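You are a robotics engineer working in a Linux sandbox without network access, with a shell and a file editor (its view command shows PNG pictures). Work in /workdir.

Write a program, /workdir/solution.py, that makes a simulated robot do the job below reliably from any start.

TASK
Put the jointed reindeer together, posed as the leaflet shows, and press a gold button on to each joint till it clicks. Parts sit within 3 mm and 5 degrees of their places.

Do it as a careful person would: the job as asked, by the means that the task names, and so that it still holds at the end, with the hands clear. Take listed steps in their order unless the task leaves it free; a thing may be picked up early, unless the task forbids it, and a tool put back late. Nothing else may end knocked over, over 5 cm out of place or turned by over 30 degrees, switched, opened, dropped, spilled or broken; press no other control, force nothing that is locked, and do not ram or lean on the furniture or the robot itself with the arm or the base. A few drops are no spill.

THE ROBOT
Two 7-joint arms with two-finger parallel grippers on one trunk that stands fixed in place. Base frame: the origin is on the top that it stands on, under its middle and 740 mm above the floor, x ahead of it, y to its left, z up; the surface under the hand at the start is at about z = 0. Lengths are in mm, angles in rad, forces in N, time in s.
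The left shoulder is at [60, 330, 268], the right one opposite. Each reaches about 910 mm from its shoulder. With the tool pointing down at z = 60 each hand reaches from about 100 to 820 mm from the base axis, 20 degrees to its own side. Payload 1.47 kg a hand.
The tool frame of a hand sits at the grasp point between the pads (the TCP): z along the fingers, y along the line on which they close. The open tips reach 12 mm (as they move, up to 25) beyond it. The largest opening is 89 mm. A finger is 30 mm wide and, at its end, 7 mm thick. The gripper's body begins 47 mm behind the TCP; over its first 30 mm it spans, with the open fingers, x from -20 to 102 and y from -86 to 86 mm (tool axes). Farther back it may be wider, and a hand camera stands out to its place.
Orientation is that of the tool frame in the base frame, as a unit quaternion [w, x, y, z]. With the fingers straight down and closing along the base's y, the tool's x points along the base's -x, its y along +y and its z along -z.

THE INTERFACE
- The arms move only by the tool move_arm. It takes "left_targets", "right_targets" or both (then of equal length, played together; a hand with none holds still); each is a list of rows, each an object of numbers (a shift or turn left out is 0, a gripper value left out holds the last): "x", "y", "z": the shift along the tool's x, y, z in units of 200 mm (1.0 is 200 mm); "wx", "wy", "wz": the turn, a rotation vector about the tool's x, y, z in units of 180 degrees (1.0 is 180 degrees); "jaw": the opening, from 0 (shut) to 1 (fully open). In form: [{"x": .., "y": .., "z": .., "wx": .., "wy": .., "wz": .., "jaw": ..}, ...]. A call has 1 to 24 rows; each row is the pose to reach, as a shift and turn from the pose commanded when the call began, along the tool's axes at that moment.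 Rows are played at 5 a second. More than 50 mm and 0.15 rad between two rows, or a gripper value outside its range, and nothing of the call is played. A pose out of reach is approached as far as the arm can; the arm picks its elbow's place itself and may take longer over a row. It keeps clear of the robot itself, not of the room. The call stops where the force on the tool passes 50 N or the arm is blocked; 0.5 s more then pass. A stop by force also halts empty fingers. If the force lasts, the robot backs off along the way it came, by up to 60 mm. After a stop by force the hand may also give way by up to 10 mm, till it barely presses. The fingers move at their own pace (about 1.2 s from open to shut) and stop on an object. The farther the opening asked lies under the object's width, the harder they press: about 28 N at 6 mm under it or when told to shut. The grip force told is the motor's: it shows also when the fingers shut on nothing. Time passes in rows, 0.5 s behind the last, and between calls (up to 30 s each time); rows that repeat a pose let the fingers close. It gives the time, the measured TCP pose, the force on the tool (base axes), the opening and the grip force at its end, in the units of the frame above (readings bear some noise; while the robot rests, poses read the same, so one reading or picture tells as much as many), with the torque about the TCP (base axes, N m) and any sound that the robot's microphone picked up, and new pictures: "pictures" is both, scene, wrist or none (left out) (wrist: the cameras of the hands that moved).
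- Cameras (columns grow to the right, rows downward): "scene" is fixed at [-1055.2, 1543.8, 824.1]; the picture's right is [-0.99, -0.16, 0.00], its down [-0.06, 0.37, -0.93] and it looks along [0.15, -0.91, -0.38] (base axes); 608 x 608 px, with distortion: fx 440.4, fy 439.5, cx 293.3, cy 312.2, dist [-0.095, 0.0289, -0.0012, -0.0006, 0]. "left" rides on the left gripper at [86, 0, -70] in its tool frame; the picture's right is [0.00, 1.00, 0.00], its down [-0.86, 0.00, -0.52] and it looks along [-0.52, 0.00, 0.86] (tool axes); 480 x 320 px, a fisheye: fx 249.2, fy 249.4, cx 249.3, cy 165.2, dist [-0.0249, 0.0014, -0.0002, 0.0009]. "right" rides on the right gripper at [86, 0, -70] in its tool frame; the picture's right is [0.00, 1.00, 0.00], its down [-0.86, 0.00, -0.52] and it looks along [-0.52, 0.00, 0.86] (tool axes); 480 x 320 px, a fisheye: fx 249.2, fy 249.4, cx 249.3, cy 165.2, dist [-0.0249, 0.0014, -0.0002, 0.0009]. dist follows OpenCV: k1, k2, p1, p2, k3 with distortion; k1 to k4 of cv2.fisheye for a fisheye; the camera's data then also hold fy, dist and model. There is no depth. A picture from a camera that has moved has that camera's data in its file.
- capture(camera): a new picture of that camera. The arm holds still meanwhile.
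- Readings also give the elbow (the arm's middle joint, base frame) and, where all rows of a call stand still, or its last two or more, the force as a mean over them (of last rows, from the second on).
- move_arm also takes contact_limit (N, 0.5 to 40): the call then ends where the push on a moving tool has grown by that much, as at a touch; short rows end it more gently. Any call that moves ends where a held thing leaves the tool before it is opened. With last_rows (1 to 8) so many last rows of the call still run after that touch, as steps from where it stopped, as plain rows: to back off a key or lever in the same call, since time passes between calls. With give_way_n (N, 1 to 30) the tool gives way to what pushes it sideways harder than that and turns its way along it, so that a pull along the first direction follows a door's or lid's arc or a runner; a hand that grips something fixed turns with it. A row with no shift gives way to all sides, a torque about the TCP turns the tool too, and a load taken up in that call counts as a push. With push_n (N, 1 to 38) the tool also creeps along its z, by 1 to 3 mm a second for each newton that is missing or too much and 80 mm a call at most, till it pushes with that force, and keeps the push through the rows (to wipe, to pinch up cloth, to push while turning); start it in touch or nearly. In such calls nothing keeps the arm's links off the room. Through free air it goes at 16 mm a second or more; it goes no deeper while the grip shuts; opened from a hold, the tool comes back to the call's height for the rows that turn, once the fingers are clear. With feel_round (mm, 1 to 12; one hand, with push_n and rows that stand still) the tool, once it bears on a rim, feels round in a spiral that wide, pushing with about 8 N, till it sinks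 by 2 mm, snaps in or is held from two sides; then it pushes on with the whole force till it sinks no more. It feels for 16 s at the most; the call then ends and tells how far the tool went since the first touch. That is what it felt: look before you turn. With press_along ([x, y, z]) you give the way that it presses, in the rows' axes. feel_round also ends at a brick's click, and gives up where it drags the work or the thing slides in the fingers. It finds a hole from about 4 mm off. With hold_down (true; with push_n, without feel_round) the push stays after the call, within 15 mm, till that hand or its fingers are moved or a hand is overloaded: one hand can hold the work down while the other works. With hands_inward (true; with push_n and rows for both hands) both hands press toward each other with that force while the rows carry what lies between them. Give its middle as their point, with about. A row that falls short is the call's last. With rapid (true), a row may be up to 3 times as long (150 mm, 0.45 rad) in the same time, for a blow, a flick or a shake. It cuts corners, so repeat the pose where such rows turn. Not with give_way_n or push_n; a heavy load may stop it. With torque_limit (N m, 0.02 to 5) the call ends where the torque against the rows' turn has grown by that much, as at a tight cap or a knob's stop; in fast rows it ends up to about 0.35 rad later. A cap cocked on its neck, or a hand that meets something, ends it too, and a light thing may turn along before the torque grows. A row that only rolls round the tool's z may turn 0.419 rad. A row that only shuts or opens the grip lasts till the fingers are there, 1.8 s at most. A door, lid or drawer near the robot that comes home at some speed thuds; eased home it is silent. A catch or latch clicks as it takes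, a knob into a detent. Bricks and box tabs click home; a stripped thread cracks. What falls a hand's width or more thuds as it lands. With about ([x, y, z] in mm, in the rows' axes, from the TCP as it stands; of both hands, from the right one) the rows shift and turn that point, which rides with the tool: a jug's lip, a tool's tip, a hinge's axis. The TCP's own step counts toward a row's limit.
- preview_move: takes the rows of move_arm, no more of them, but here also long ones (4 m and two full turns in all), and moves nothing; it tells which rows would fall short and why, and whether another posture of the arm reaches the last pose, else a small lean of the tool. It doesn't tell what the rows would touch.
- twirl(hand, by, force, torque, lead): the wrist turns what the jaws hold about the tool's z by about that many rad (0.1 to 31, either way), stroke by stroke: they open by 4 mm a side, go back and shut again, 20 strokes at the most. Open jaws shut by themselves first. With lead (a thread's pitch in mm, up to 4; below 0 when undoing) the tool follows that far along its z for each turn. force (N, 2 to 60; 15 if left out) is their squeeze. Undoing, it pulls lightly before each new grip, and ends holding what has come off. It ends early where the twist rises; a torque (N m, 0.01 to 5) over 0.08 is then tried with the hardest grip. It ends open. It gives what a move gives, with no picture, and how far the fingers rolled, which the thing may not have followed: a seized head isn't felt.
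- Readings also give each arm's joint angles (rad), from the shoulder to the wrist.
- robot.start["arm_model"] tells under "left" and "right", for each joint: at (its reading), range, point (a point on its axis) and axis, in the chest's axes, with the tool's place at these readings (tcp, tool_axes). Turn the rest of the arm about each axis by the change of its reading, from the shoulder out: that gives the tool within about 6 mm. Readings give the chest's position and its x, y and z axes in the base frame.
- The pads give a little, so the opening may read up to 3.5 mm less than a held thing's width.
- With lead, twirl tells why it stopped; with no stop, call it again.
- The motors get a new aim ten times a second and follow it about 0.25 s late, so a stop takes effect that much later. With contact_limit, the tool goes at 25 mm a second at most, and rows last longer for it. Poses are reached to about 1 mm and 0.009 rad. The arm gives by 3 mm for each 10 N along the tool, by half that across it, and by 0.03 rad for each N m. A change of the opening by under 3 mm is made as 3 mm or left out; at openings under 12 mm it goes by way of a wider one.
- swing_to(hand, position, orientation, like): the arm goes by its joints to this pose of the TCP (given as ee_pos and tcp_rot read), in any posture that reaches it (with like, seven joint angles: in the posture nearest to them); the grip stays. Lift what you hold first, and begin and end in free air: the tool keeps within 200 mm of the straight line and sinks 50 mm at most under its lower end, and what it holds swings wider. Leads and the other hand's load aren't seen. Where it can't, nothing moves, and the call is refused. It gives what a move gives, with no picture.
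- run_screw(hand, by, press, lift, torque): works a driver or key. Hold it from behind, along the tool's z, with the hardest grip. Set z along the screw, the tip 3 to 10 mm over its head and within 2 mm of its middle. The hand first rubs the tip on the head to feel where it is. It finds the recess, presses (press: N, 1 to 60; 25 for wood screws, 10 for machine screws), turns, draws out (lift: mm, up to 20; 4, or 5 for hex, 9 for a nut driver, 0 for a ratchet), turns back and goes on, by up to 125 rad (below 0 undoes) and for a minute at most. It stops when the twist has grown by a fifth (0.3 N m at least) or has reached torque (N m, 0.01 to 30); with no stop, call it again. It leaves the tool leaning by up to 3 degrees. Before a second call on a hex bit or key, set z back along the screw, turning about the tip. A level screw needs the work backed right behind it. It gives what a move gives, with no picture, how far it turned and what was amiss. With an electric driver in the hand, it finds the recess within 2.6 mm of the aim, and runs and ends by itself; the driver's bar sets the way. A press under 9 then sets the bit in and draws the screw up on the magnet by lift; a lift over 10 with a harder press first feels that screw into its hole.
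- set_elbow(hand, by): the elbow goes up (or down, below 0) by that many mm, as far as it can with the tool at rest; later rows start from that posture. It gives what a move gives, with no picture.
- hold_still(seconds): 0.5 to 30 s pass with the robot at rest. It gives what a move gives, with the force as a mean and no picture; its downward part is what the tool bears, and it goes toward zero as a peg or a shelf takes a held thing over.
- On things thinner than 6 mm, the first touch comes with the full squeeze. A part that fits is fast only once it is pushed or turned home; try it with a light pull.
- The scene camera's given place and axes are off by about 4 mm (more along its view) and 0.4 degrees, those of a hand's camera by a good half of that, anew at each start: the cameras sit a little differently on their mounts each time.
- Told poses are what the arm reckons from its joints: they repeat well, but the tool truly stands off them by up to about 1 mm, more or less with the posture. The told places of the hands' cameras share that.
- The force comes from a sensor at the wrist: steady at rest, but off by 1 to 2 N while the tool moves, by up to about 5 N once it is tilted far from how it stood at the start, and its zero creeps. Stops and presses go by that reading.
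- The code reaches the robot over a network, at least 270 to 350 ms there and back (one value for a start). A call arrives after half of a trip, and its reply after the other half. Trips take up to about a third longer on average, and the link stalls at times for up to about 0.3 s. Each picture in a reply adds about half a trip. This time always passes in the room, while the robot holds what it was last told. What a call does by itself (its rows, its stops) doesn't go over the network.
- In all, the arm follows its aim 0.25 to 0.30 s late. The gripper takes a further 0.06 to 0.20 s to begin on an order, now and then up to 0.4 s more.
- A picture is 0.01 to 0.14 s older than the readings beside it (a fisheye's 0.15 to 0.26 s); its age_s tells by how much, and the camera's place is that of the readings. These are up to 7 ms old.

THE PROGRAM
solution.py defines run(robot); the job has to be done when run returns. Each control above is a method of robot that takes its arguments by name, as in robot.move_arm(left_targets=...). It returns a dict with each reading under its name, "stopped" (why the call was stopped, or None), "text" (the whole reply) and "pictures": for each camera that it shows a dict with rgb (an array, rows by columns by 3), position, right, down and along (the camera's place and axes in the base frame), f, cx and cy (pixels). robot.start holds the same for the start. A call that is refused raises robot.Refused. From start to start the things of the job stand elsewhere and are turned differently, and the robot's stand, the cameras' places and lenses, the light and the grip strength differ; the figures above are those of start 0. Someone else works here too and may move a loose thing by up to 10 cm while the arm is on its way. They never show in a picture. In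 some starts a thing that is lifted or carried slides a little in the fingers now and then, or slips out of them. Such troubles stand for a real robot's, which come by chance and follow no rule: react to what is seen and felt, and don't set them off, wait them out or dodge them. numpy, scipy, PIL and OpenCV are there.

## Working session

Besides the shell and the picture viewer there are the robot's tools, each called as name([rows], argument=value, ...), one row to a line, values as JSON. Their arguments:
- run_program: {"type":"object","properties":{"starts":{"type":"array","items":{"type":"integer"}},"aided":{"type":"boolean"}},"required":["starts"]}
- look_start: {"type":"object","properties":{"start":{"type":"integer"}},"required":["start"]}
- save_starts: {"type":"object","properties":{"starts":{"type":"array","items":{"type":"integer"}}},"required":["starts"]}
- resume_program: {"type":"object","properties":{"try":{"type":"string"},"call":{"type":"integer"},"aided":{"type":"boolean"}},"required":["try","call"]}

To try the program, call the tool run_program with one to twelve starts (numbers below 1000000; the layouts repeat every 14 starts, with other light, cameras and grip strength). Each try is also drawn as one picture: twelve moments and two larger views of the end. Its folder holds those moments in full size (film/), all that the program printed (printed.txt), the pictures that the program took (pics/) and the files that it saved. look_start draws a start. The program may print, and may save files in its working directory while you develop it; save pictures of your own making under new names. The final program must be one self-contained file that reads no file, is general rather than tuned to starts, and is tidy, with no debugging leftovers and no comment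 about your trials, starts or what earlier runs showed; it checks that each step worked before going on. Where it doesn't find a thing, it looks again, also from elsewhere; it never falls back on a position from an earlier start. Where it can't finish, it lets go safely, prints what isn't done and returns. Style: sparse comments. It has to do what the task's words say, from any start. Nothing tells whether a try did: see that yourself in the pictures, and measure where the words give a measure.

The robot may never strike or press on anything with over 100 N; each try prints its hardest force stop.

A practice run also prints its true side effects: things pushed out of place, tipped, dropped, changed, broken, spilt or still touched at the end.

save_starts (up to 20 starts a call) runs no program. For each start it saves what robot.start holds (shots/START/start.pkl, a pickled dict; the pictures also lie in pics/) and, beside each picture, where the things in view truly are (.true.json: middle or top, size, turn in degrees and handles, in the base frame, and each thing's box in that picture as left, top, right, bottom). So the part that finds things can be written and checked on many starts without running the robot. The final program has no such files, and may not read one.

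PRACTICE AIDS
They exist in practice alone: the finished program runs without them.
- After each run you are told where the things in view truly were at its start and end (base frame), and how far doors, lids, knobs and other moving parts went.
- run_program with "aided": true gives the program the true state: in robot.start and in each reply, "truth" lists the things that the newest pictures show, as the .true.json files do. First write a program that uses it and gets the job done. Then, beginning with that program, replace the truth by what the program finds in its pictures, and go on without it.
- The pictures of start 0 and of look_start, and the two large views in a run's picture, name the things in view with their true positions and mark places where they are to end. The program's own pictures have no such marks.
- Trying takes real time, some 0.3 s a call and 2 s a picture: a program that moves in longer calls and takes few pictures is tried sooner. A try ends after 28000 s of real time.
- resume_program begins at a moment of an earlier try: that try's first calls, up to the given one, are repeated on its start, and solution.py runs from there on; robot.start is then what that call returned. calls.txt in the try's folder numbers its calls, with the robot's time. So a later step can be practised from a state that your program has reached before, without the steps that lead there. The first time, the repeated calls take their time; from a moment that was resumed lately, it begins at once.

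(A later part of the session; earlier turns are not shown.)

```bash
cd /workdir; cut -c1-420 runs/003_start6/printed.txt | tail -n +2 | head -22; head -c 1500 runs/003_start6/printed.txt; ls runs/003_start6 runs/003_start6/pics
```

```text
left go [300. 400. 330.] err [-0.5  0.6 -0.5] [-0.006  0.     0.002] q [ 0.688 -1.016 -0.539  2.363 -0.456  1.707 -2.827] f [0.2 0.5 0.1] w 88.7 None | time: 1.7 / left joints allow a turn about the tool's z of: [1.396, -6.283]
right go [300. -60. 330.] err [ 0.3  0.2 -0.7] [-0.002 -0.002  0.   ] q [ 1.124 -0.41  -0.223  2.14  -0.093  1.403 -2.206] f [-0.1  0.1  0.1] w 88.7 None | time: 3.2 / right joints allow a turn about the tool's z of: [6.109, -1.92]
right go [250. -20. 250.] err [ 0.4 -0.2  0.1] [ 0.001 -0.001 -0.002] q [ 1.079 -0.494  0.194  2.529 -0.492  1.021 -1.571] f [ 0.1  0.1 -0.1] w 88.7 None | time: 4.8 / right joints allow a turn about the tool's z of: [5.76, -1.571]
right go [290.9  -7.5 296.7] err [-0.   0.1 -0. ] [0.002 0.002 0.002] q [ 1.04  -0.435  0.136  2.367 -0.497  1.079 -1.691] f [-0.4  0.2  0.3] w 88.7 None | time: 6.3 / right joints allow a turn about the tool's z of: [5.76, -1.396]
right go [474.3 130.1 249.4] err [ 0.3  0.  -0.9] [-0.     0.002  0.001] q [ 0.911  0.305  0.066  1.71  -0.592  0.934 -1.787] f [-0.3  0.2  0.2] w 88.7 None | time: 9.1 / right joints allow a turn about the tool's z of: [5.585, -1.222]
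right go [467.3  30.3 249.4] err [ 0.1 -0.1 -0.1] [ 0.002 -0.001  0.002] q [ 0.815  0.03   0.035  2.073 -0.59   0.794 -1.854] f [-0.3  0.3  0.1] w 88.7 None | time: 11.3 / right joints allow a turn about the tool's z of: [4.887, -1.222]
right go [460.4 -69.4 249.4] err [-0.3 -0.1  0.1] [ 0.002 -0.001  0.002] q [ 0.796 -0.223 -0.103  2.356 -0.6    0.702 -1.976] f [-0.2  0.3  0.2] w 88.7 None | time: 13.5 / right joints allow a turn about the tool's z of: [6.109, -1.047]
right go [ 453.4 -169.2  249.4] err [ 0.2  0.1 -0. ] [ 0.002 -0.001  0.002] q [ 0.716 -0.457 -0.229  2.564 -0.623  0.656 -2.155] f [-0.2  0.2  0.3] w 88.7 None | time: 15.6 / right joints allow a turn about the tool's z of: [6.283, -1.047]
right go [425.5 133.5 139.8] err [0.1 0.6 0.3] [ 0.002 -0.001  0.002] q [ 0.918  0.372  0.12   1.915 -0.777  0.757 -1.497] f [-0.4  0.   0.4] w 88.7 None | time: 18.8 / right joints allow a turn about the tool's z of: [5.585, -1.571]
right go [418.5  33.7 139.8] err [-0.  -0.2 -0.5] [0.002 0.002 0.002] q [ 0.819  0.12   0.084  2.271 -0.833  0.604 -1.508] f [-0.1  0.4  0. ] w 88.7 None | time: 21.0 / right joints allow a turn about the tool's z of: [4.538, -1.571]
right go [411.5 -66.  139.8] err [-0.  0. -0.] [0.002 0.002 0.002] q [ 0.717 -0.12   0.005  2.564 -0.887  0.473 -1.59 ] f [-0.4  0.2  0.1] w 88.7 None | time: 23.1 / right joints allow a turn about the tool's z of: [4.712, -1.396]
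right go [ 404.6 -165.8  139.8] err [ 0.3 -0.1  0.1] [0.004 0.001 0.002] q [ 0.672 -0.356 -0.213  2.798 -0.986  0.391 -1.747] f [-0.2  0.2  0.2] w 88.7 None | time: 25.2 / right joints allow a turn about the tool's z of: [6.283, -1.396]
right go [ 250. -100.  250.] err [0.  0.1 0. ] [0.    0.    0.002] q [ 1.133 -0.63  -0.208  2.524 -0.129  1.241 -2.138] f [ 0.5 -0.1 -0.2] w 88.7 None | time: 27.7 / right joints allow a turn about the tool's z of: [6.109, -2.094]
right go [208.    9.1  80.5] err [0.5 0.1 0.2] [-0.003  0.     0.   ] q [ 2.59  -0.44  -1.47   2.553 -0.667  0.756 -3.06 ] f [-0.1  0.1  0. ] w 88.7 None | time: 31.2 / right joints allow a turn about the tool's z of: [6.283, -0.175]
right go [208.   48.3  70.7] err [  0.8 -17.8   4.6] [ 0.256  0.001 -0.   ] q [ 3.06  -0.993 -1.644  2.185 -0.995  1.459 -2.747] f [-0.1  0.   0. ] w 88.7 None | time: 33.1 / right hand out of reach, approached as far as the arm can: row 3 (row 3: joint 1 at its end (1 is at the shoulder); short by 9.0 mm and 0.122 rad) / right joints allow a turn about the tool's z of: [5.76, -0.349]
right go [ 227.  -291.9   91.5] err [ -6.7 143.3  -2.7] [-0.113 -0.014  0.023] q [ 2.07  -1.223 -1.204  2.831 -1.114  1.463 -2.964] f [-0.1  0.  -0.1] w 88.7 stopped in row 6 (right hand): the arm was blocked (upper arm on something outside); the commanded pose is now the measured one | time: 36.2 / right joints allow a turn about the tool's z of: [6.283, -0.175] / the right forearm leant on something, up to 246 N / 
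right go [ 227.  -252.7   81.7] err [ -6.6 110.3   7.6] [ 0.4   -0.008  0.036] q [ 2.126 -1.182 -1.213  2.801 -1.096  1.461 -2.95 ] f [-0.3 -0.2 -0.1] w 88.7 stopped in row 2 (right hand): the arm was blocked (forearm on something outside); the commanded pose is now the measured one | time: 38.6 / right joints allow a turn about the tool's z of: [6.283, -0.175] / the right forearm leant on something, up to 33 N / har
right go [ 253.  -198.9   91.5] err [-26.8  49.   -1.2] [-0.123 -0.024  0.035] q [ 2.068 -1.213 -1.199  2.822 -1.114  1.47  -2.985] f [ 0.   0.4 -0.5] w 88.7 stopped in row 2 (right hand): the arm was blocked (forearm on something outside); the commanded pose is now the measured one | time: 40.6 / right hand out of reach, approached as far as the arm can: row 2 (row 2: joint 2, 7 at its end (1 is at the shoulder); sh
right go [ 253.  -159.7   81.7] err [0.3 0.7 0.9] [-0.    -0.006 -0.001] q [ 2.494 -0.908 -1.456  2.524 -0.958  1.635 -2.937] f [-0.1  0.4 -0.1] w 88.7 None | time: 42.9 / right joints allow a turn about the tool's z of: [6.283, -0.175] / hardest press of base, trunk or arm so far: 246 N / stops so far: 3
right go [ 300. -300.  300.] err [-0.6 -0.9 -0.5] [ 0.012 -0.003 -0.001] q [ 2.377 -1.518 -0.726  2.251 -0.763  2.672 -2.883] f [ 0.1  0.  -0.2] w 88.7 None | time: 45.4 / right joints allow a turn about the tool's z of: [6.283, -0.175] / hardest press of base, trunk or arm so far: 246 N / stops so far: 3
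left go [201.  273.9  91.5] err [22.  26.  52.9] [0.006 0.    0.358] q [ 1.464 -2.019 -0.873  2.958 -0.955  2.136 -3.056] f [ 0.6  0.2 -0.2] w 88.7 None | time: 48.2 / left hand out of reach, approached as far as the arm can: row 10 (row 10: joint 2, 7 at its end (1 is at the shoulder); short by 17.0 mm and 0.087 rad) / left joints allow a turn about the tool's z of: [0.0, -0.698] / hardest press of base, trunk or ar
left go [201.  234.7  81.7] err [0.1 0.7 0.1] [ 0.003 -0.003 -0.001] q [ 2.267 -1.356 -1.306  2.794 -1.056  1.967 -2.756] f [0.2 0.2 0.4] w 88.7 None | time: 50.8 / left joints allow a turn about the tool's z of: [0.524, -6.283] / hardest press of base, trunk or arm so far: 246 N / stops so far: 3
[{'name': 'reindeer body', 'centre': [208.0, 11.0, 7.0], 'size': [165.0, 71.0, 13.0], 'yaw': -98.0, 'tilt': 0, 'foot_top_z': [0.0, 13.0]}, {'name': 'reindeer hind leg', 'centre': [192.0, 385.0, 14.0], 'size': [29.0, 105.0, 4.0], 'yaw': -85.0, 'tilt': 0, 'foot_top_z': [12.0, 16.0]}, {'name': 'reindeer hind leg', 'centre': [201.0, 272.0, 14.0], 'size': [29.0, 105.0, 4.0], 'yaw': -85.0, 'tilt': 0, 'foot_top_z': [12.0, 16.0]}, {'name': 'reindeer foreleg', 'centre': [196.0, 328.0, 14.0], 'size': [24.0, 104.0, 4.0], 'yaw': -85.0, 'tilt': 0, 'foot_top_z': [12.0, 16.0]}, {'name': 'reindeer foreleg', 'centre': [205.0, 214.0, 14.0], 'size': [24.0, 104.0, 4.0], 'yaw': -85.0, 'tilt': 0, 'foot_top_z': [12.0, 16.0]}, {'name': 'reindeer tail', 'centre': [253.0, -197.0, 14.0], 'size': [24.0, 58.0, 4.0], 'yaw': -115.0, 'tilt': 0, 'foot_top_z': [12.0, 16.0]}, {'name': 'reindeer head', 'centre': [227.0, -290.0, 14.0], 'size': [77.0, 109.0, 4.0], 'yaw': -115.0, 'tilt': 0, 'foot_top_z': [12.0, 16.0]}, {'name': 'snap button', 'centre': [20.0, -75.0, 5.0], 'size': [14.0, 14.0, 10.0], 'yaw':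 -105.0, 'tilt': 0, 'foot_top_z': [0.0, 10.0]}, {'name': 'snap button', 'centre': [71.0, 189.0, 5.0], 'size': [14.0, 14.0, 10.0], 'yaw': -54.0, 'tilt': 0, 'foot_top_z': [0.0, 10.0]}, {'name': 'snap button', 'centre': [95.0, -182.0, 5.0], 'size': [14.0, 14.0, 10.0], 'yaw': -53.0, 'tilt': 0, 'foot_top_z': [0.0, 10.0]}, {'name': 'snap button', 'centre': [25.0, 257.0, 5.0], 'size': [14.0, 14.0, 10.0], 'yaw': -110.0, runs/003_start6:
calls.txt
film
film.png
pics
printed.txt
solution.py

runs/003_start6/pics:
000_left.json
000_left.png
000_right.json
000_right.png
000_scene.json
000_scene.png
006_right.json
006_right.png
008_right.json
008_right.png
011_right.json
011_right.png
013_right.json
013_right.png
015_right.json
015_right.png
018_right.json
018_right.png
020_right.json
020_right.png
022_right.json
022_right.png
025_right.json
025_right.png
029_right.json
029_right.png
031_right.json
031_right.png
034_right.json
034_right.png
036_right.json
036_right.png
038_right.json
038_right.png
041_right.json
041_right.png
045_left.json
045_left.png
047_left.json
047_left.png
050_left.json
050_left.png
052_left.json
052_left.png
054_left.json
054_left.png
057_left.json
057_left.png
```

View /workdir/runs/003_start6/film.png

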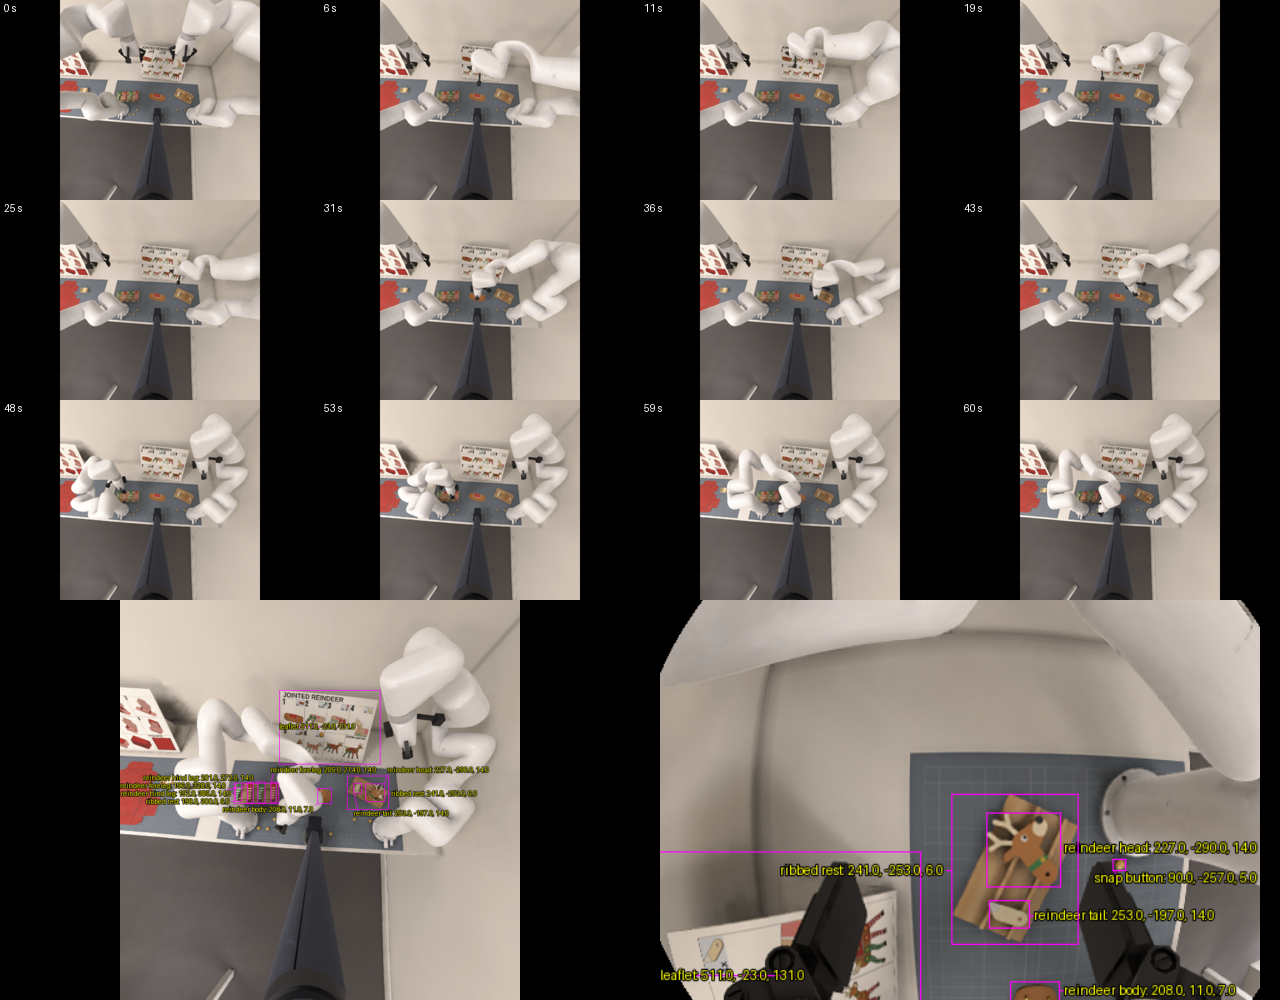

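```bash
cd /workdir; cat > dev/mont.py <<'EOF'
import sys
from PIL import Image, ImageDraw
def mont(files,cols,out,scale=1,rot=False):
    ims=[Image.open(f).convert('RGB') for f in files]
    w,h=ims[0].size; w=int(w*scale);h=int(h*scale)
    M=Image.new('RGB',(w*cols,h*((len(ims)+cols-1)//cols)))
    for i,(im,f) in enumerate(zip(ims,files)):
        if rot: im=im.rotate(180)
        im=im.resize((w,h),Image.LANCZOS); ImageDraw.Draw(im).text((3,3),f.split('/')[-1],fill=(255,0,255))
        M.paste(im,((i%cols)*w,(i//cols)*h))
    M.save(out)
if __name__=='__main__':
    mont(sys.argv[4:],int(sys.argv[1]),'/tmp/m.png',float(sys.argv[2]),int(sys.argv[3]))
EOF
cd runs/003_start6/pics; python3 /workdir/dev/mont.py 4 1 1 {008,011,013,015,018,020,022,025}_right.png; cp /tmp/m.png /tmp/m1.png; python3 /workdir/dev/mont.py 3 1 0 {029,031,041}_right.png {050,052,057}_left.png
```

```text
(no output)
```

View /tmp/m1.png

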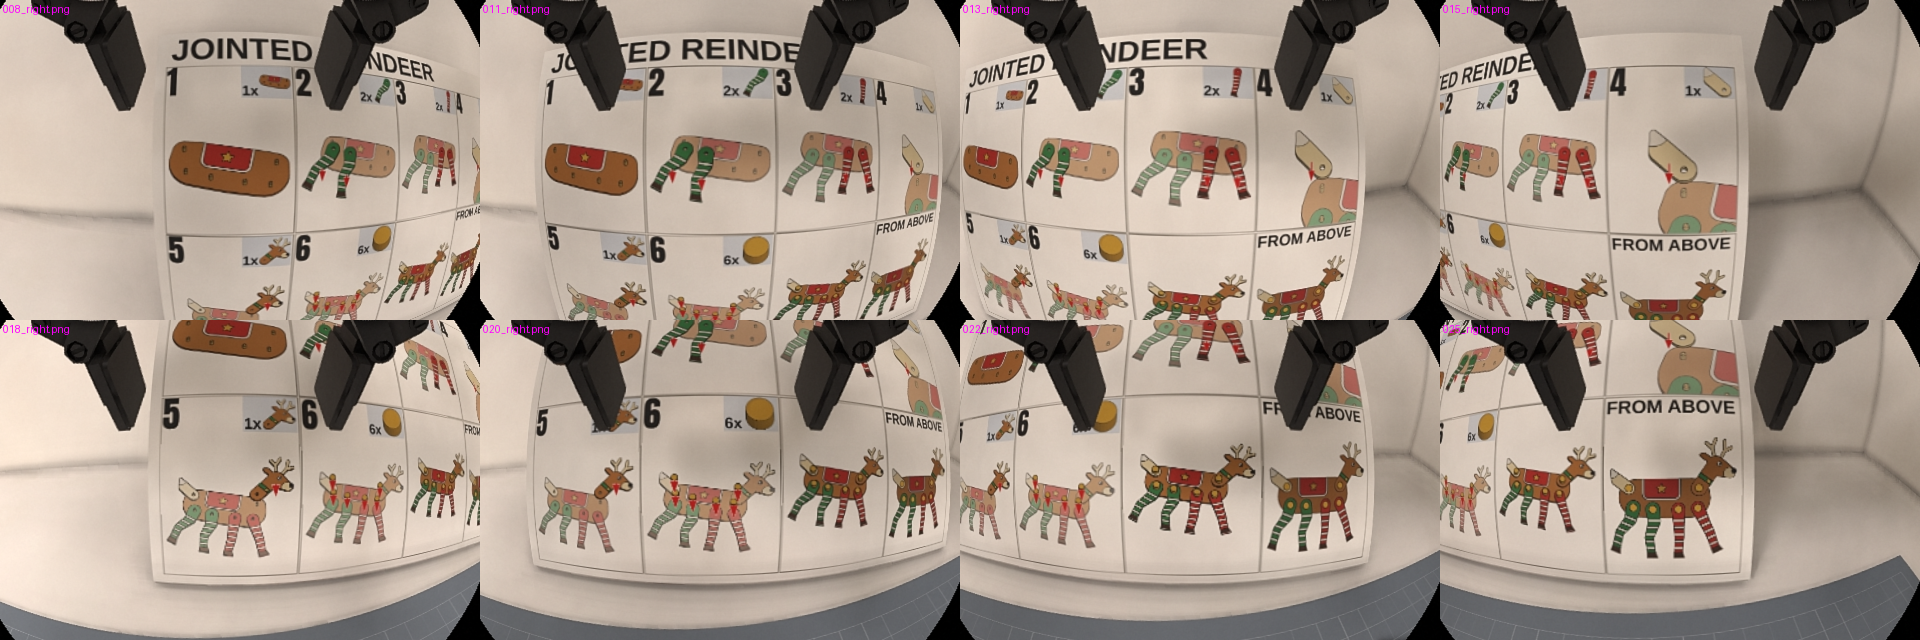

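View /tmp/m.png

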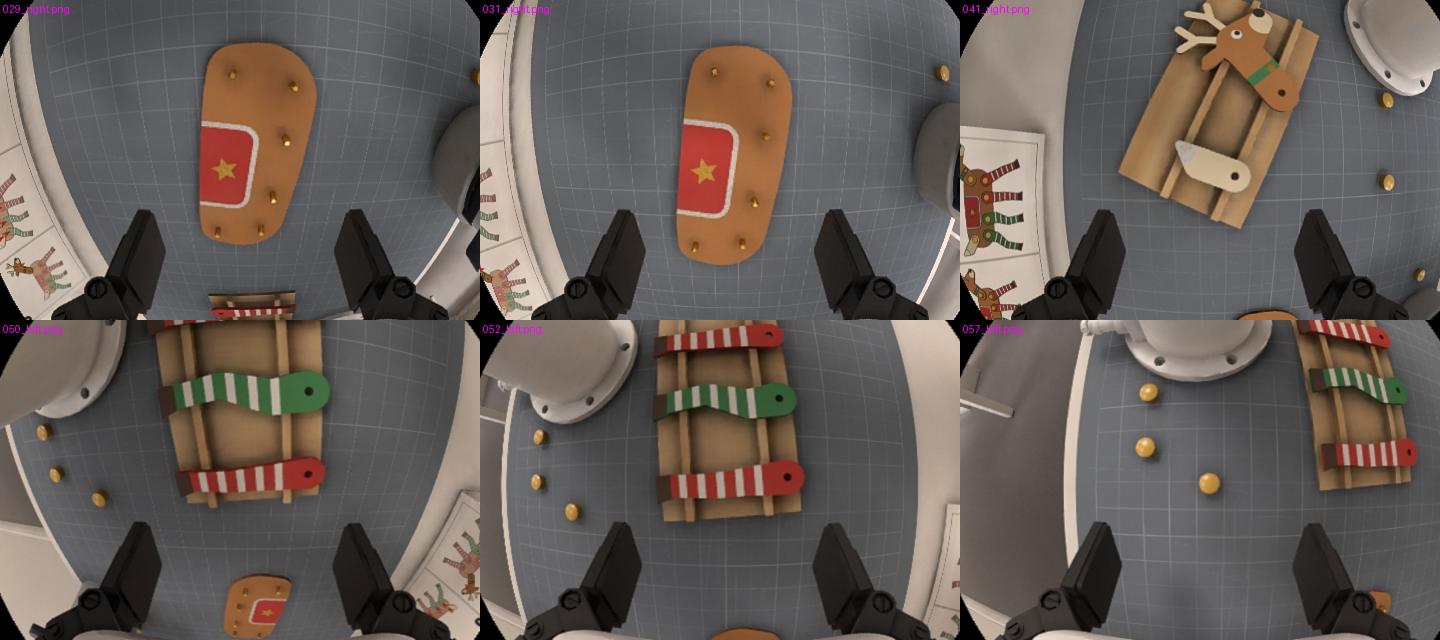

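save_starts(starts=[14,15,16,17,19,20,29,43,57,1000,1001,1002,999998])

```text
shots/14: start.pkl, pics/000_scene.true.json, pics/000_right.true.json, pics/000_left.true.json
shots/15: start.pkl, pics/000_scene.true.json, pics/000_right.true.json, pics/000_left.true.json
shots/16: start.pkl, pics/000_scene.true.json, pics/000_right.true.json, pics/000_left.true.json
shots/17: start.pkl, pics/000_scene.true.json, pics/000_right.true.json, pics/000_left.true.json
shots/19: start.pkl, pics/000_scene.true.json, pics/000_right.true.json, pics/000_left.true.json
shots/20: start.pkl, pics/000_scene.true.json, pics/000_right.true.json, pics/000_left.true.json
shots/29: start.pkl, pics/000_scene.true.json, pics/000_right.true.json, pics/000_left.true.json
shots/43: start.pkl, pics/000_scene.true.json, pics/000_right.true.json, pics/000_left.true.json
shots/57: start.pkl, pics/000_scene.true.json, pics/000_right.true.json, pics/000_left.true.json
shots/1000: start.pkl, pics/000_scene.true.json, pics/000_right.true.json, pics/000_left.true.json
shots/1001: start.pkl, pics/000_scene.true.json, pics/000_right.true.json, pics/000_left.true.json
shots/1002: start.pkl, pics/000_scene.true.json, pics/000_right.true.json, pics/000_left.true.json
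shots/999998: start.pkl, pics/000_scene.true.json, pics/000_right.true.json, pics/000_left.true.json
```

```bash
cd /workdir; cat > dev/cam.py <<'EOF'
import numpy as np, cv2, json
from PIL import Image
def load(f):
    d=json.load(open(f[:-4]+'.json')); d['rgb']=np.array(Image.open(f).convert('RGB'))
    for k in ('position','right','down','along','dist'): d[k]=np.array(d[k],float)
    return d
def axes(p):
    M=np.stack([p['right'],p['down'],p['along']],1); u,_,v=np.linalg.svd(M); return u@v
def project(p,P):
    c=(np.asarray(P,float)-p['position'])@axes(p); k=p['dist']
    r=np.hypot(c[...,0],c[...,1])+1e-12
    if p['model']=='fisheye':
        t=np.arctan2(r,c[...,2]); t2=t*t; s=t*(1+t2*(k[0]+t2*(k[1]+t2*(k[2]+t2*k[3]))))/r
        x,y=c[...,0]*s,c[...,1]*s
    else:
        z=np.maximum(c[...,2],1e-3); x,y=c[...,0]/z,c[...,1]/z; r2=x*x+y*y; s=1+k[0]*r2+k[1]*r2*r2+k[4]*r2**3
        x,y=x*s+2*k[2]*x*y+k[3]*(r2+2*x*x),y*s+k[2]*(r2+2*y*y)+2*k[3]*x*y
    return np.stack([p['cx']+p['f']*x,p['cy']+p['fy']*y],-1)
def ray(p,uv):
    uv=np.asarray(uv,float); K=np.array([[p['f'],0,p['cx']],[0,p['fy'],p['cy']],[0,0,1]])
    if p['model']=='fisheye': n=cv2.fisheye.undistortPoints(uv.reshape(-1,1,2),K,p['dist'])
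    else: n=cv2.undistortPoints(uv.reshape(-1,1,2),K,p['dist'])
    n=n.reshape(-1,2); d=np.c_[n,np.ones(len(n))]@axes(p).T
    return (d/np.linalg.norm(d,axis=1,keepdims=True)).reshape(uv.shape[:-1]+(3,))
def onz(p,uv,z=0):
    d=ray(p,uv); return p['position']+d*((z-p['position'][2])/d[...,2:])
def warp(p,o,ex,ey,w,h,inter=cv2.INTER_CUBIC):
    j,i=np.meshgrid(np.arange(w),np.arange(h)); P=np.asarray(o,float)+j[...,None]*np.asarray(ex,float)+i[...,None]*np.asarray(ey,float)
    uv=project(p,P).astype(np.float32); return cv2.remap(p['rgb'],uv[...,0],uv[...,1],inter)
EOF
python3 -c "
import pickle,json
for s in [14, 15, 16, 17, 19, 20, 29, 43, 57, 1000, 1001, 1002, 999998]:
    d=pickle.load(open(f'shots/{s}/start.pkl','rb'))
    print('---',s,s%14,d['left_ee_pos'],d['right_ee_pos'],d['pictures']['scene']['position'], d['pictures']['left']['f'],d['pictures']['left']['cx'],d['pictures']['scene']['f'])
    seen={}
    for c in ['scene','left','right']:
        for t in json.load(open(f'shots/{s}/pics/000_{c}.true.json'))['things']:
            seen[(t['name'],tuple(t['centre']))]=t
    print([ (t['name'][-4:],t['centre'][:2],t['yaw']) for t in seen.values() if t['name'] in ('reindeer body','leaflet','reindeer head')])
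"
cd dev; python3 -c "
from cam import *
out=[]
for s,cs in [(6,['scene']),(1,['scene']),(3,['right','left']),(7,['right','left'])]:
    ims=[warp(load(f'../shots/{s}/pics/000_{c}.png'),[800,1000,0],[0,-2.5,0],[-2.5,0,0],880,480) for c in cs]
    im=ims[0]
    for o in ims[1:]: im=np.where(im.sum(2,keepdims=True)<100,o,im)
    im=np.ascontiguousarray(im)
    for y in range(-1200,1001,200): cv2.line(im,(int((1000-y)/2.5),0),(int((1000-y)/2.5),480),(0,255,255),1); cv2.putText(im,str(y),(int((1000-y)/2.5),12),0,.4,(255,0,255))
    for x in range(-400,801,200): cv2.line(im,(0,int((800-x)/2.5)),(880,int((800-x)/2.5)),(0,255,255),1); cv2.putText(im,str(x),(0,int((800-x)/2.5)),0,.4,(255,0,255))
    out.append(im)
Image.fromarray(np.vstack([np.hstack(out[:2]),np.hstack(out[2:])])).save('/tmp/m.png')
"
```

```text
--- 14 0 [497.7, -16.9, 318.5] [379.7, -516.0, 311.8] [-1951.1  2175.9   814. ] 249.2 249.3 753.6
[('body', [196.0, -419.0], -91.0), ('head', [209.0, -695.0], -90.0), ('flet', [494.0, -438.0], -86.0)]
--- 15 1 [389.9, -35.5, 331.7] [346.5, -371.6, 340.2] [ 1638.  -1116.7  1253.8] 249.2 249.3 404.6
[('body', [144.0, -75.0], 93.0), ('head', [214.0, 177.0], 91.0)]
--- 16 2 [345.4, 182.9, 338.3] [450.0, -109.9, 261.5] [-98.    3.5 785.7] 249.2 249.3 289.3
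[('body', [192.0, 2.0], -87.0), ('head', [297.0, -258.0], -58.0), ('flet', [501.0, -8.0], -88.0)]
--- 17 3 [459.1, -58.2, 243.6] [68.4, -730.5, 295.5] [-1433.7  1385.7   817.5] 249.2 249.3 505.1
[('body', [192.0, -386.0], -108.0), ('head', [258.0, -668.0], -69.0), ('flet', [513.0, -429.0], -93.0)]
--- 19 5 [391.5, 246.6, 317.8] [387.7, -52.9, 314.9] [-104.1    6.8  781. ] 249.2 249.3 354.3
[('body', [140.0, 31.0], -60.0), ('head', [235.0, -270.0], -75.0), ('flet', [517.0, -46.0], -95.0)]
--- 20 6 [423.7, 187.5, 235.7] [383.1, -80.8, 292.9] [-1212.9  -585.1  1364.3] 249.2 249.3 352.0
[('body', [208.0, 11.0], -98.0), ('head', [227.0, -290.0], -115.0), ('flet', [511.0, -23.0], -94.0)]
--- 29 1 [460.0, -47.6, 258.4] [399.0, -508.4, 341.8] [ 1830.7 -1549.4  1243.2] 249.2 249.3 588.3
[('body', [144.0, -75.0], 93.0), ('head', [214.0, 177.0], 91.0)]
--- 43 1 [462.9, -3.0, 292.2] [432.0, -490.2, 257.0] [1397.6 -627.5 1599.7] 249.2 249.3 335.9
[('body', [144.0, -75.0], 93.0), ('head', [214.0, 177.0], 91.0)]
--- 57 1 [460.6, -41.1, 211.9] [362.4, -438.9, 325.3] [ 2273.1 -1683.7  1379.1] 249.2 249.3 753.6
[('body', [144.0, -75.0], 93.0), ('head', [214.0, 177.0], 91.0)]
--- 1000 6 [418.2, 198.7, 318.2] [382.7, -82.9, 285.4] [-2695.2  2732.5   983.2] 249.2 249.3 753.6
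[('body', [208.0, 11.0], -98.0), ('head', [227.0, -290.0], -115.0), ('flet', [511.0, -23.0], -94.0)]
--- 1001 7 [462.6, -15.3, 282.7] [68.4, -729.7, 334.4] [-1370.3   882.7  1541.5] 249.2 249.3 503.1
[('body', [186.0, -363.0], -91.0), ('head', [177.0, -702.0], -98.0), ('flet', [514.0, -256.0], -89.0)]
--- 1002 8 [429.8, 171.8, 257.8] [416.8, -201.2, 311.6] [-1121.7  -512.7  1441.6] 249.2 249.3 336.5
[('body', [214.0, -5.0], -62.0), ('head', [186.0, -279.0], -97.0), ('flet', [509.0, -15.0], -88.0)]
--- 999998 6 [425.3, 182.7, 237.5] [373.1, -117.4, 340.8] [-99.7   4.6 784.3] 249.2 249.3 312.6
[('body', [208.0, 11.0], -98.0), ('head', [227.0, -290.0], -115.0), ('flet', [511.0, -23.0], -94.0)]
```

View /tmp/m.png

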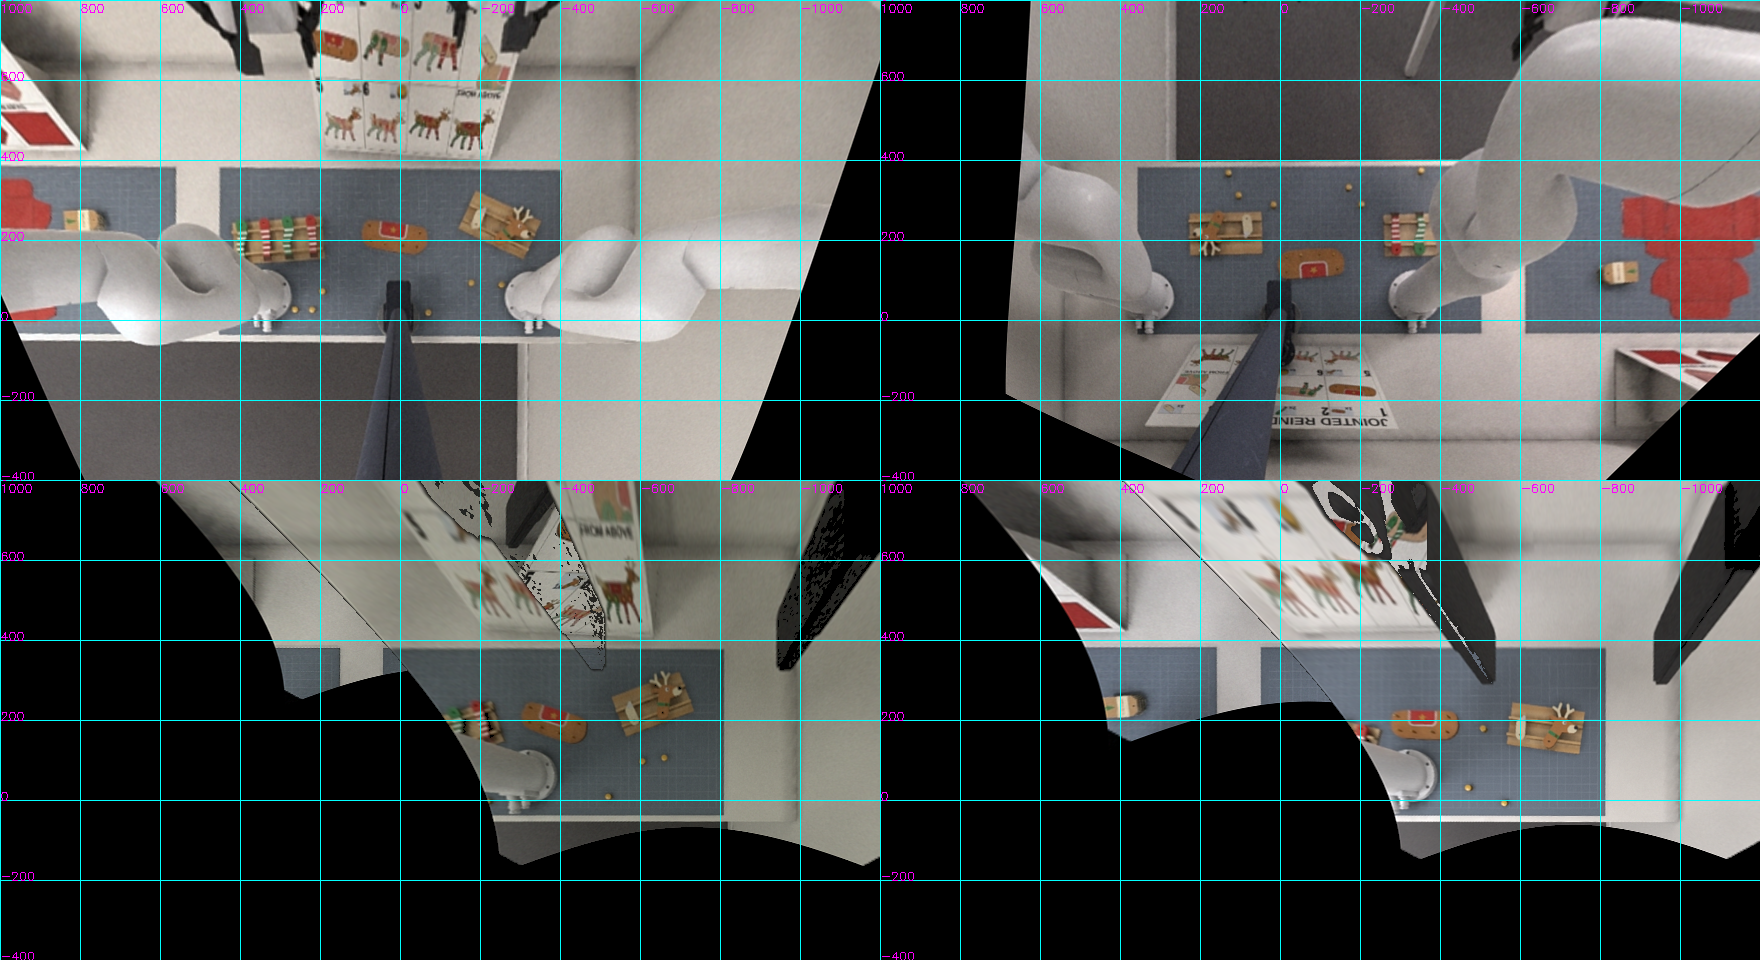

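```bash
cd /workdir/dev; cat > kin0.py <<'EOF'
import numpy as np, pickle
from scipy.spatial.transform import Rotation as Rot
def skew(a): return np.array([[0,-a[2],a[1]],[a[2],0,-a[0]],[-a[1],a[0],0]])
class Chain:
    def __init__(s,start,side):
        m=start['arm_model'][side]; C=np.array(start['chest axes']).T; c=np.array(start['chest position'])
        s.axis=np.array(m['axis'])@C.T; s.axis/=np.linalg.norm(s.axis,axis=1,keepdims=True); s.point=np.array(m['point'])@C.T+c
        R,t=s.links(-np.array(m['at']))
        s.tcp=R[7]@(C@m['tcp']+c)+t[7]; s.tool=R[7]@C@np.array(m['tool_axes']).T
        s.axis=np.einsum('kij,kj->ki',R[:7],s.axis); s.point=np.einsum('kij,kj->ki',R[:7],s.point)+t[:7]
    def links(s,q):
        R=[np.eye(3)];t=[np.zeros(3)]
        for a,p,x in zip(s.axis,s.point,q):
            r=Rot.from_rotvec(a*x).as_matrix(); t.append(t[-1]+R[-1]@(p-r@p)); R.append(R[-1]@r)
        return np.array(R),np.array(t)
    def fk(s,q):
        R,t=s.links(q); return R[7]@s.tcp+t[7],R[7]@s.tool
EOF
python3 -c "
from kin0 import *
import re
np.set_printoptions(suppress=True,precision=3)
for st in (6,1):
  d=pickle.load(open(f'../shots/{st}/start.pkl','rb'))
  ch={s:Chain(d,s) for s in ('left','right')}
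  for c in ch.values(): print(np.c_[c.axis,c.point.round(1)].tolist() if 0 else np.c_[c.axis,c.point.round(1)],c.tcp,c.tool.ravel())
  break
for l in open('../runs/003_start6/printed.txt'):
    m=re.match(r'(\w+) go \[(.*?)\] err \[(.*?)\] \[(.*?)\] q \[(.*?)\]',l)
    if m:
        p,e,r,q=[np.array(x.split(),float) for x in m.groups()[1:]]
        print(m[1],(ch[m[1]].fk(q)[0]-p-e).round(1),end='; ')
"; python3 mont.py 2 1.5 0 ../shots/{6,11}/pics/000_scene.png
```

```text
[[   0.     0.    -1.    60.   329.8  268.1]
 [   0.     1.     0.    60.   329.8  268.1]
 [  -0.    -0.    -1.    60.   329.8  561.1]
 [   0.     1.    -0.   112.5  329.8  561.2]
 [   0.    -0.    -1.    35.   329.8  903.7]
 [   0.     1.    -0.    35.   329.8  903.7]
 [   0.    -0.    -1.   -41.   329.9 1000.7]] [ -41.137  329.93  1150.469] [-1. -0. -0.  0. -1.  0. -0.  0.  1.]
[[   0.     0.     1.    59.8 -330.2  268.1]
 [   0.     1.     0.    59.8 -330.2  268.1]
 [  -0.     0.     1.    59.8 -330.2  561.1]
 [   0.     1.     0.   112.3 -330.2  561.2]
 [  -0.    -0.     1.    34.8 -330.3  903.7]
 [   0.     1.     0.    34.8 -330.3  903.7]
 [  -0.    -0.     1.   -41.1 -330.2 1000.6]] [ -41.144 -330.281 1150.406] [-1. -0. -0.  0. -1. -0. -0. -0.  1.]
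left [ 0.1 -0.5  0.5]; right [-0.2 -0.   0.2]; right [-0.6 -0.1  0.3]; right [ 0.5 -1.   0.1]; right [ 0.6 -0.6  0.8]; right [-0.  0. -0.]; right [-0.1 -0.7 -0.1]; right [-0.3  0.3  0.3]; right [ 0.1 -0.3  0.2]; right [-0.2 -0.3 -0.2]; right [ 0.2 -0.8 -0.2]; right [-0.6 -0.1 -0. ]; right [-0.3 -0.3 -0.3]; right [ 0.  -0.6  0. ]; right [-0.3 -0.2  0.1]; right [ 0.3 -0.1  0.1]; right [-0.2 -0.6  0.1]; right [-0.2 -0.4  0.3]; right [-0.2 -0.2  0.1]; right [-0.4 -0.   0.3]; left [ 0.4 -0.   0.1]; left [ 0.2 -0.1 -0. ]; left [ 0.  -0.5  0.2]; left [-0.4  0.3  0.2]; left [ 0.3 -0.2  0.3]; left [0.1 0.3 0.1]; 
```

View /tmp/m.png

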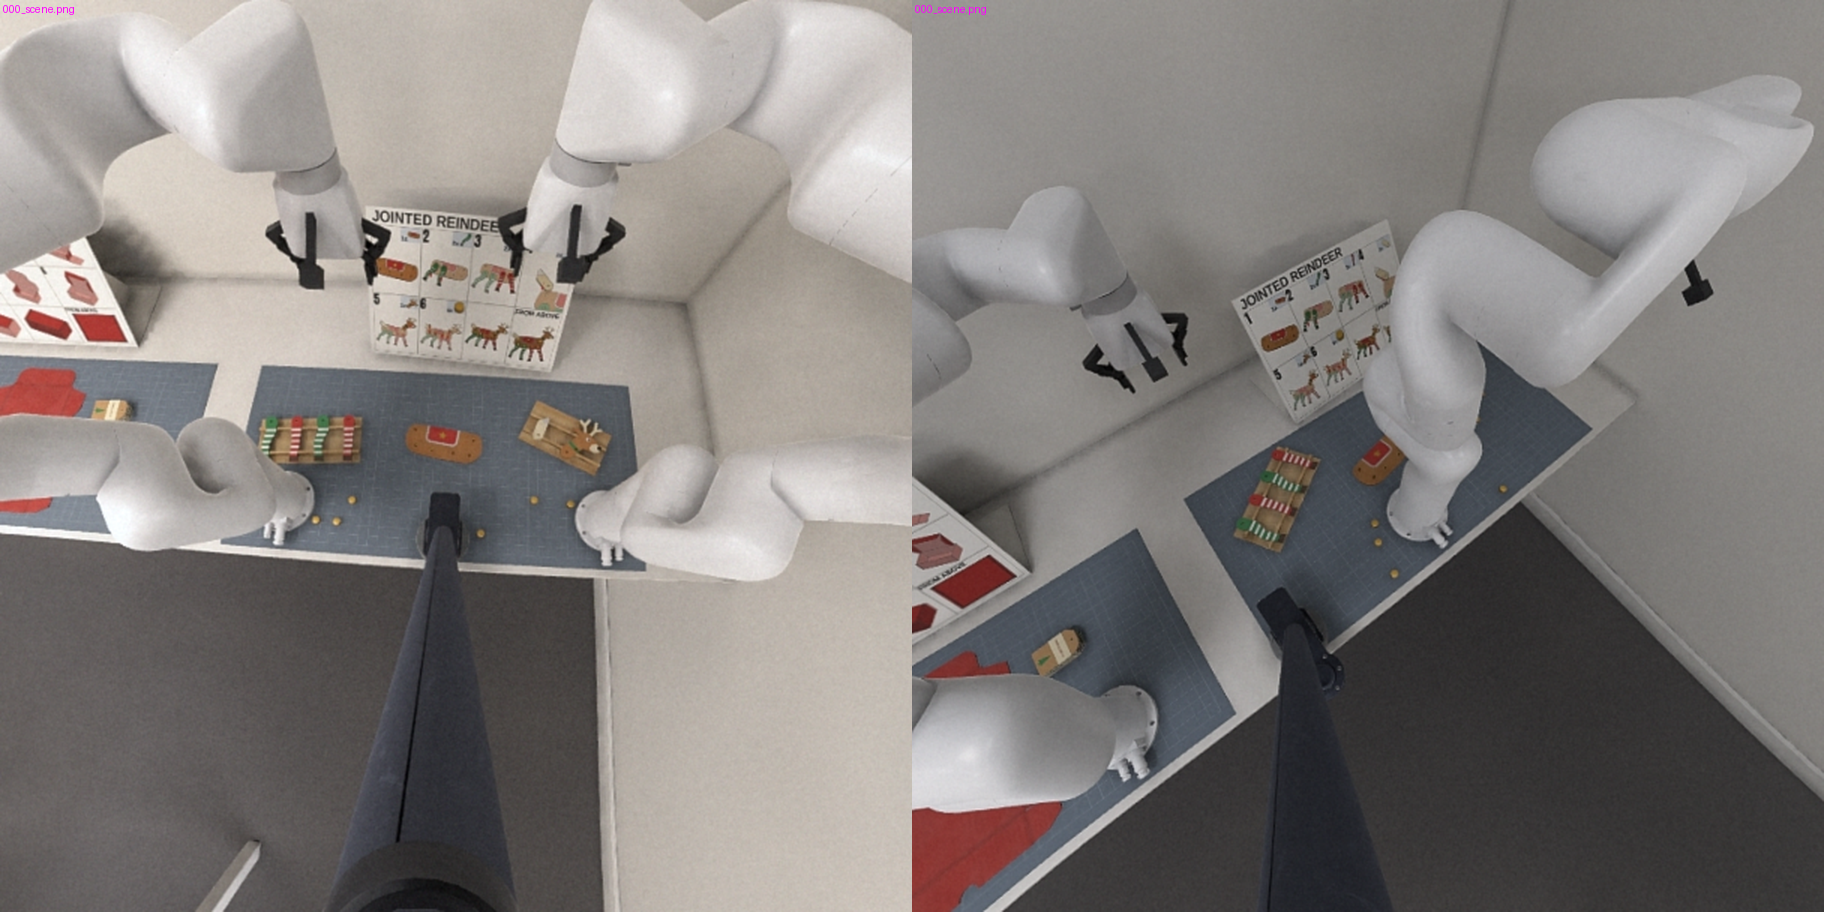

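```bash
cd /workdir/dev; cat > geo.py <<'EOF'
from cam import *
from kin0 import *
# link, a, b, radius: zero posture, from the shoulder, right arm
CAPS=[(0,(0,0,-250),(0,0,-250),60),(0,(0,0,-220),(0,0,-20),50),(0,(-60,0,-235),(-75,0,-235),25),
(1,(0,-8,0),(0,-8,0),50),
(2,(0,55,0),(0,55,0),48),(2,(0,65,30),(0,55,100),40),(2,(0,30,130),(0,0,165),46),
(3,(0,0,190),(52,0,293),46),
(4,(52,-50,293),(-20,-45,365),42),(4,(-25,-20,400),(-25,0,460),44),
(5,(-25,0,480),(-25,0,510),42),(5,(-25,30,540),(-25,60,635),34),
(6,(-25,0,635),(-101,0,650),40),(6,(-101,0,640),(-101,0,720),42),
]
TOOL=[((0,0,-140),(0,0,-80),42),((0,-25,-85),(0,25,-85),32),((45,0,-115),(86,0,-78),14),((90,0,-76),(90,0,-76),20)]
def balls(ch,q,side):
    R,t=ch.links(q); out=[]; m=np.array([1,1 if side=='right' else -1,1])
    for l,a,b,r in CAPS:
        a=np.array(a)*m;b=np.array(b)*m
        for s in np.linspace(0,1,int(np.ceil(np.linalg.norm(a-b)/r/.9))+1): out.append([*(R[l]@(ch.point[0]+a+(b-a)*s)+t[l]),r])
    p,T=ch.fk(q)
    for a,b,r in TOOL:
        a=np.array(a);b=np.array(b)
        for s in np.linspace(0,1,int(np.ceil(np.linalg.norm(a-b)/r/.9))+1): out.append([*(p+T@(a+(b-a)*s)),r])
    return np.array(out)
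if __name__=='__main__':
  out=[]
  for s in (15,29,57,8,1002,7):
    p=load(f'../shots/{s}/pics/000_scene.png'); d=pickle.load(open(f'../shots/{s}/start.pkl','rb'))
    c=np.array([100,0,380.]); uv=project(p,c); h=p['f']*560/np.linalg.norm(c-p['position']); k=300/h
    im=cv2.warpAffine(p['rgb'],np.array([[k,0,300-k*uv[0]],[0,k,300-k*uv[1]]]),(600,600),flags=cv2.INTER_CUBIC)
    P=lambda X:tuple(int(v) for v in (project(p,X)-uv)*k+300)
    for side in ('left','right'):
        for b in balls(Chain(d,side),d[side+'_joint angles'],side):
            cv2.circle(im,P(b[:3]),int(k*p['f']*b[3]/((b[:3]-p['position'])@p['along'])),(255,0,0),1)
    for z in range(0,801,100):
        cv2.circle(im,P([0,0,z]),2,(0,255,0),-1); cv2.circle(im,P([-100,0,z]),2,(255,255,0),-1)
    cv2.circle(im,P([100,0,0]),2,(0,255,255),-1)
    out.append(im)
  Image.fromarray(np.vstack([np.hstack(out[:3]),np.hstack(out[3:])])).save('/tmp/m.png')
EOF
python3 geo.py
```

```text
(no output)
```

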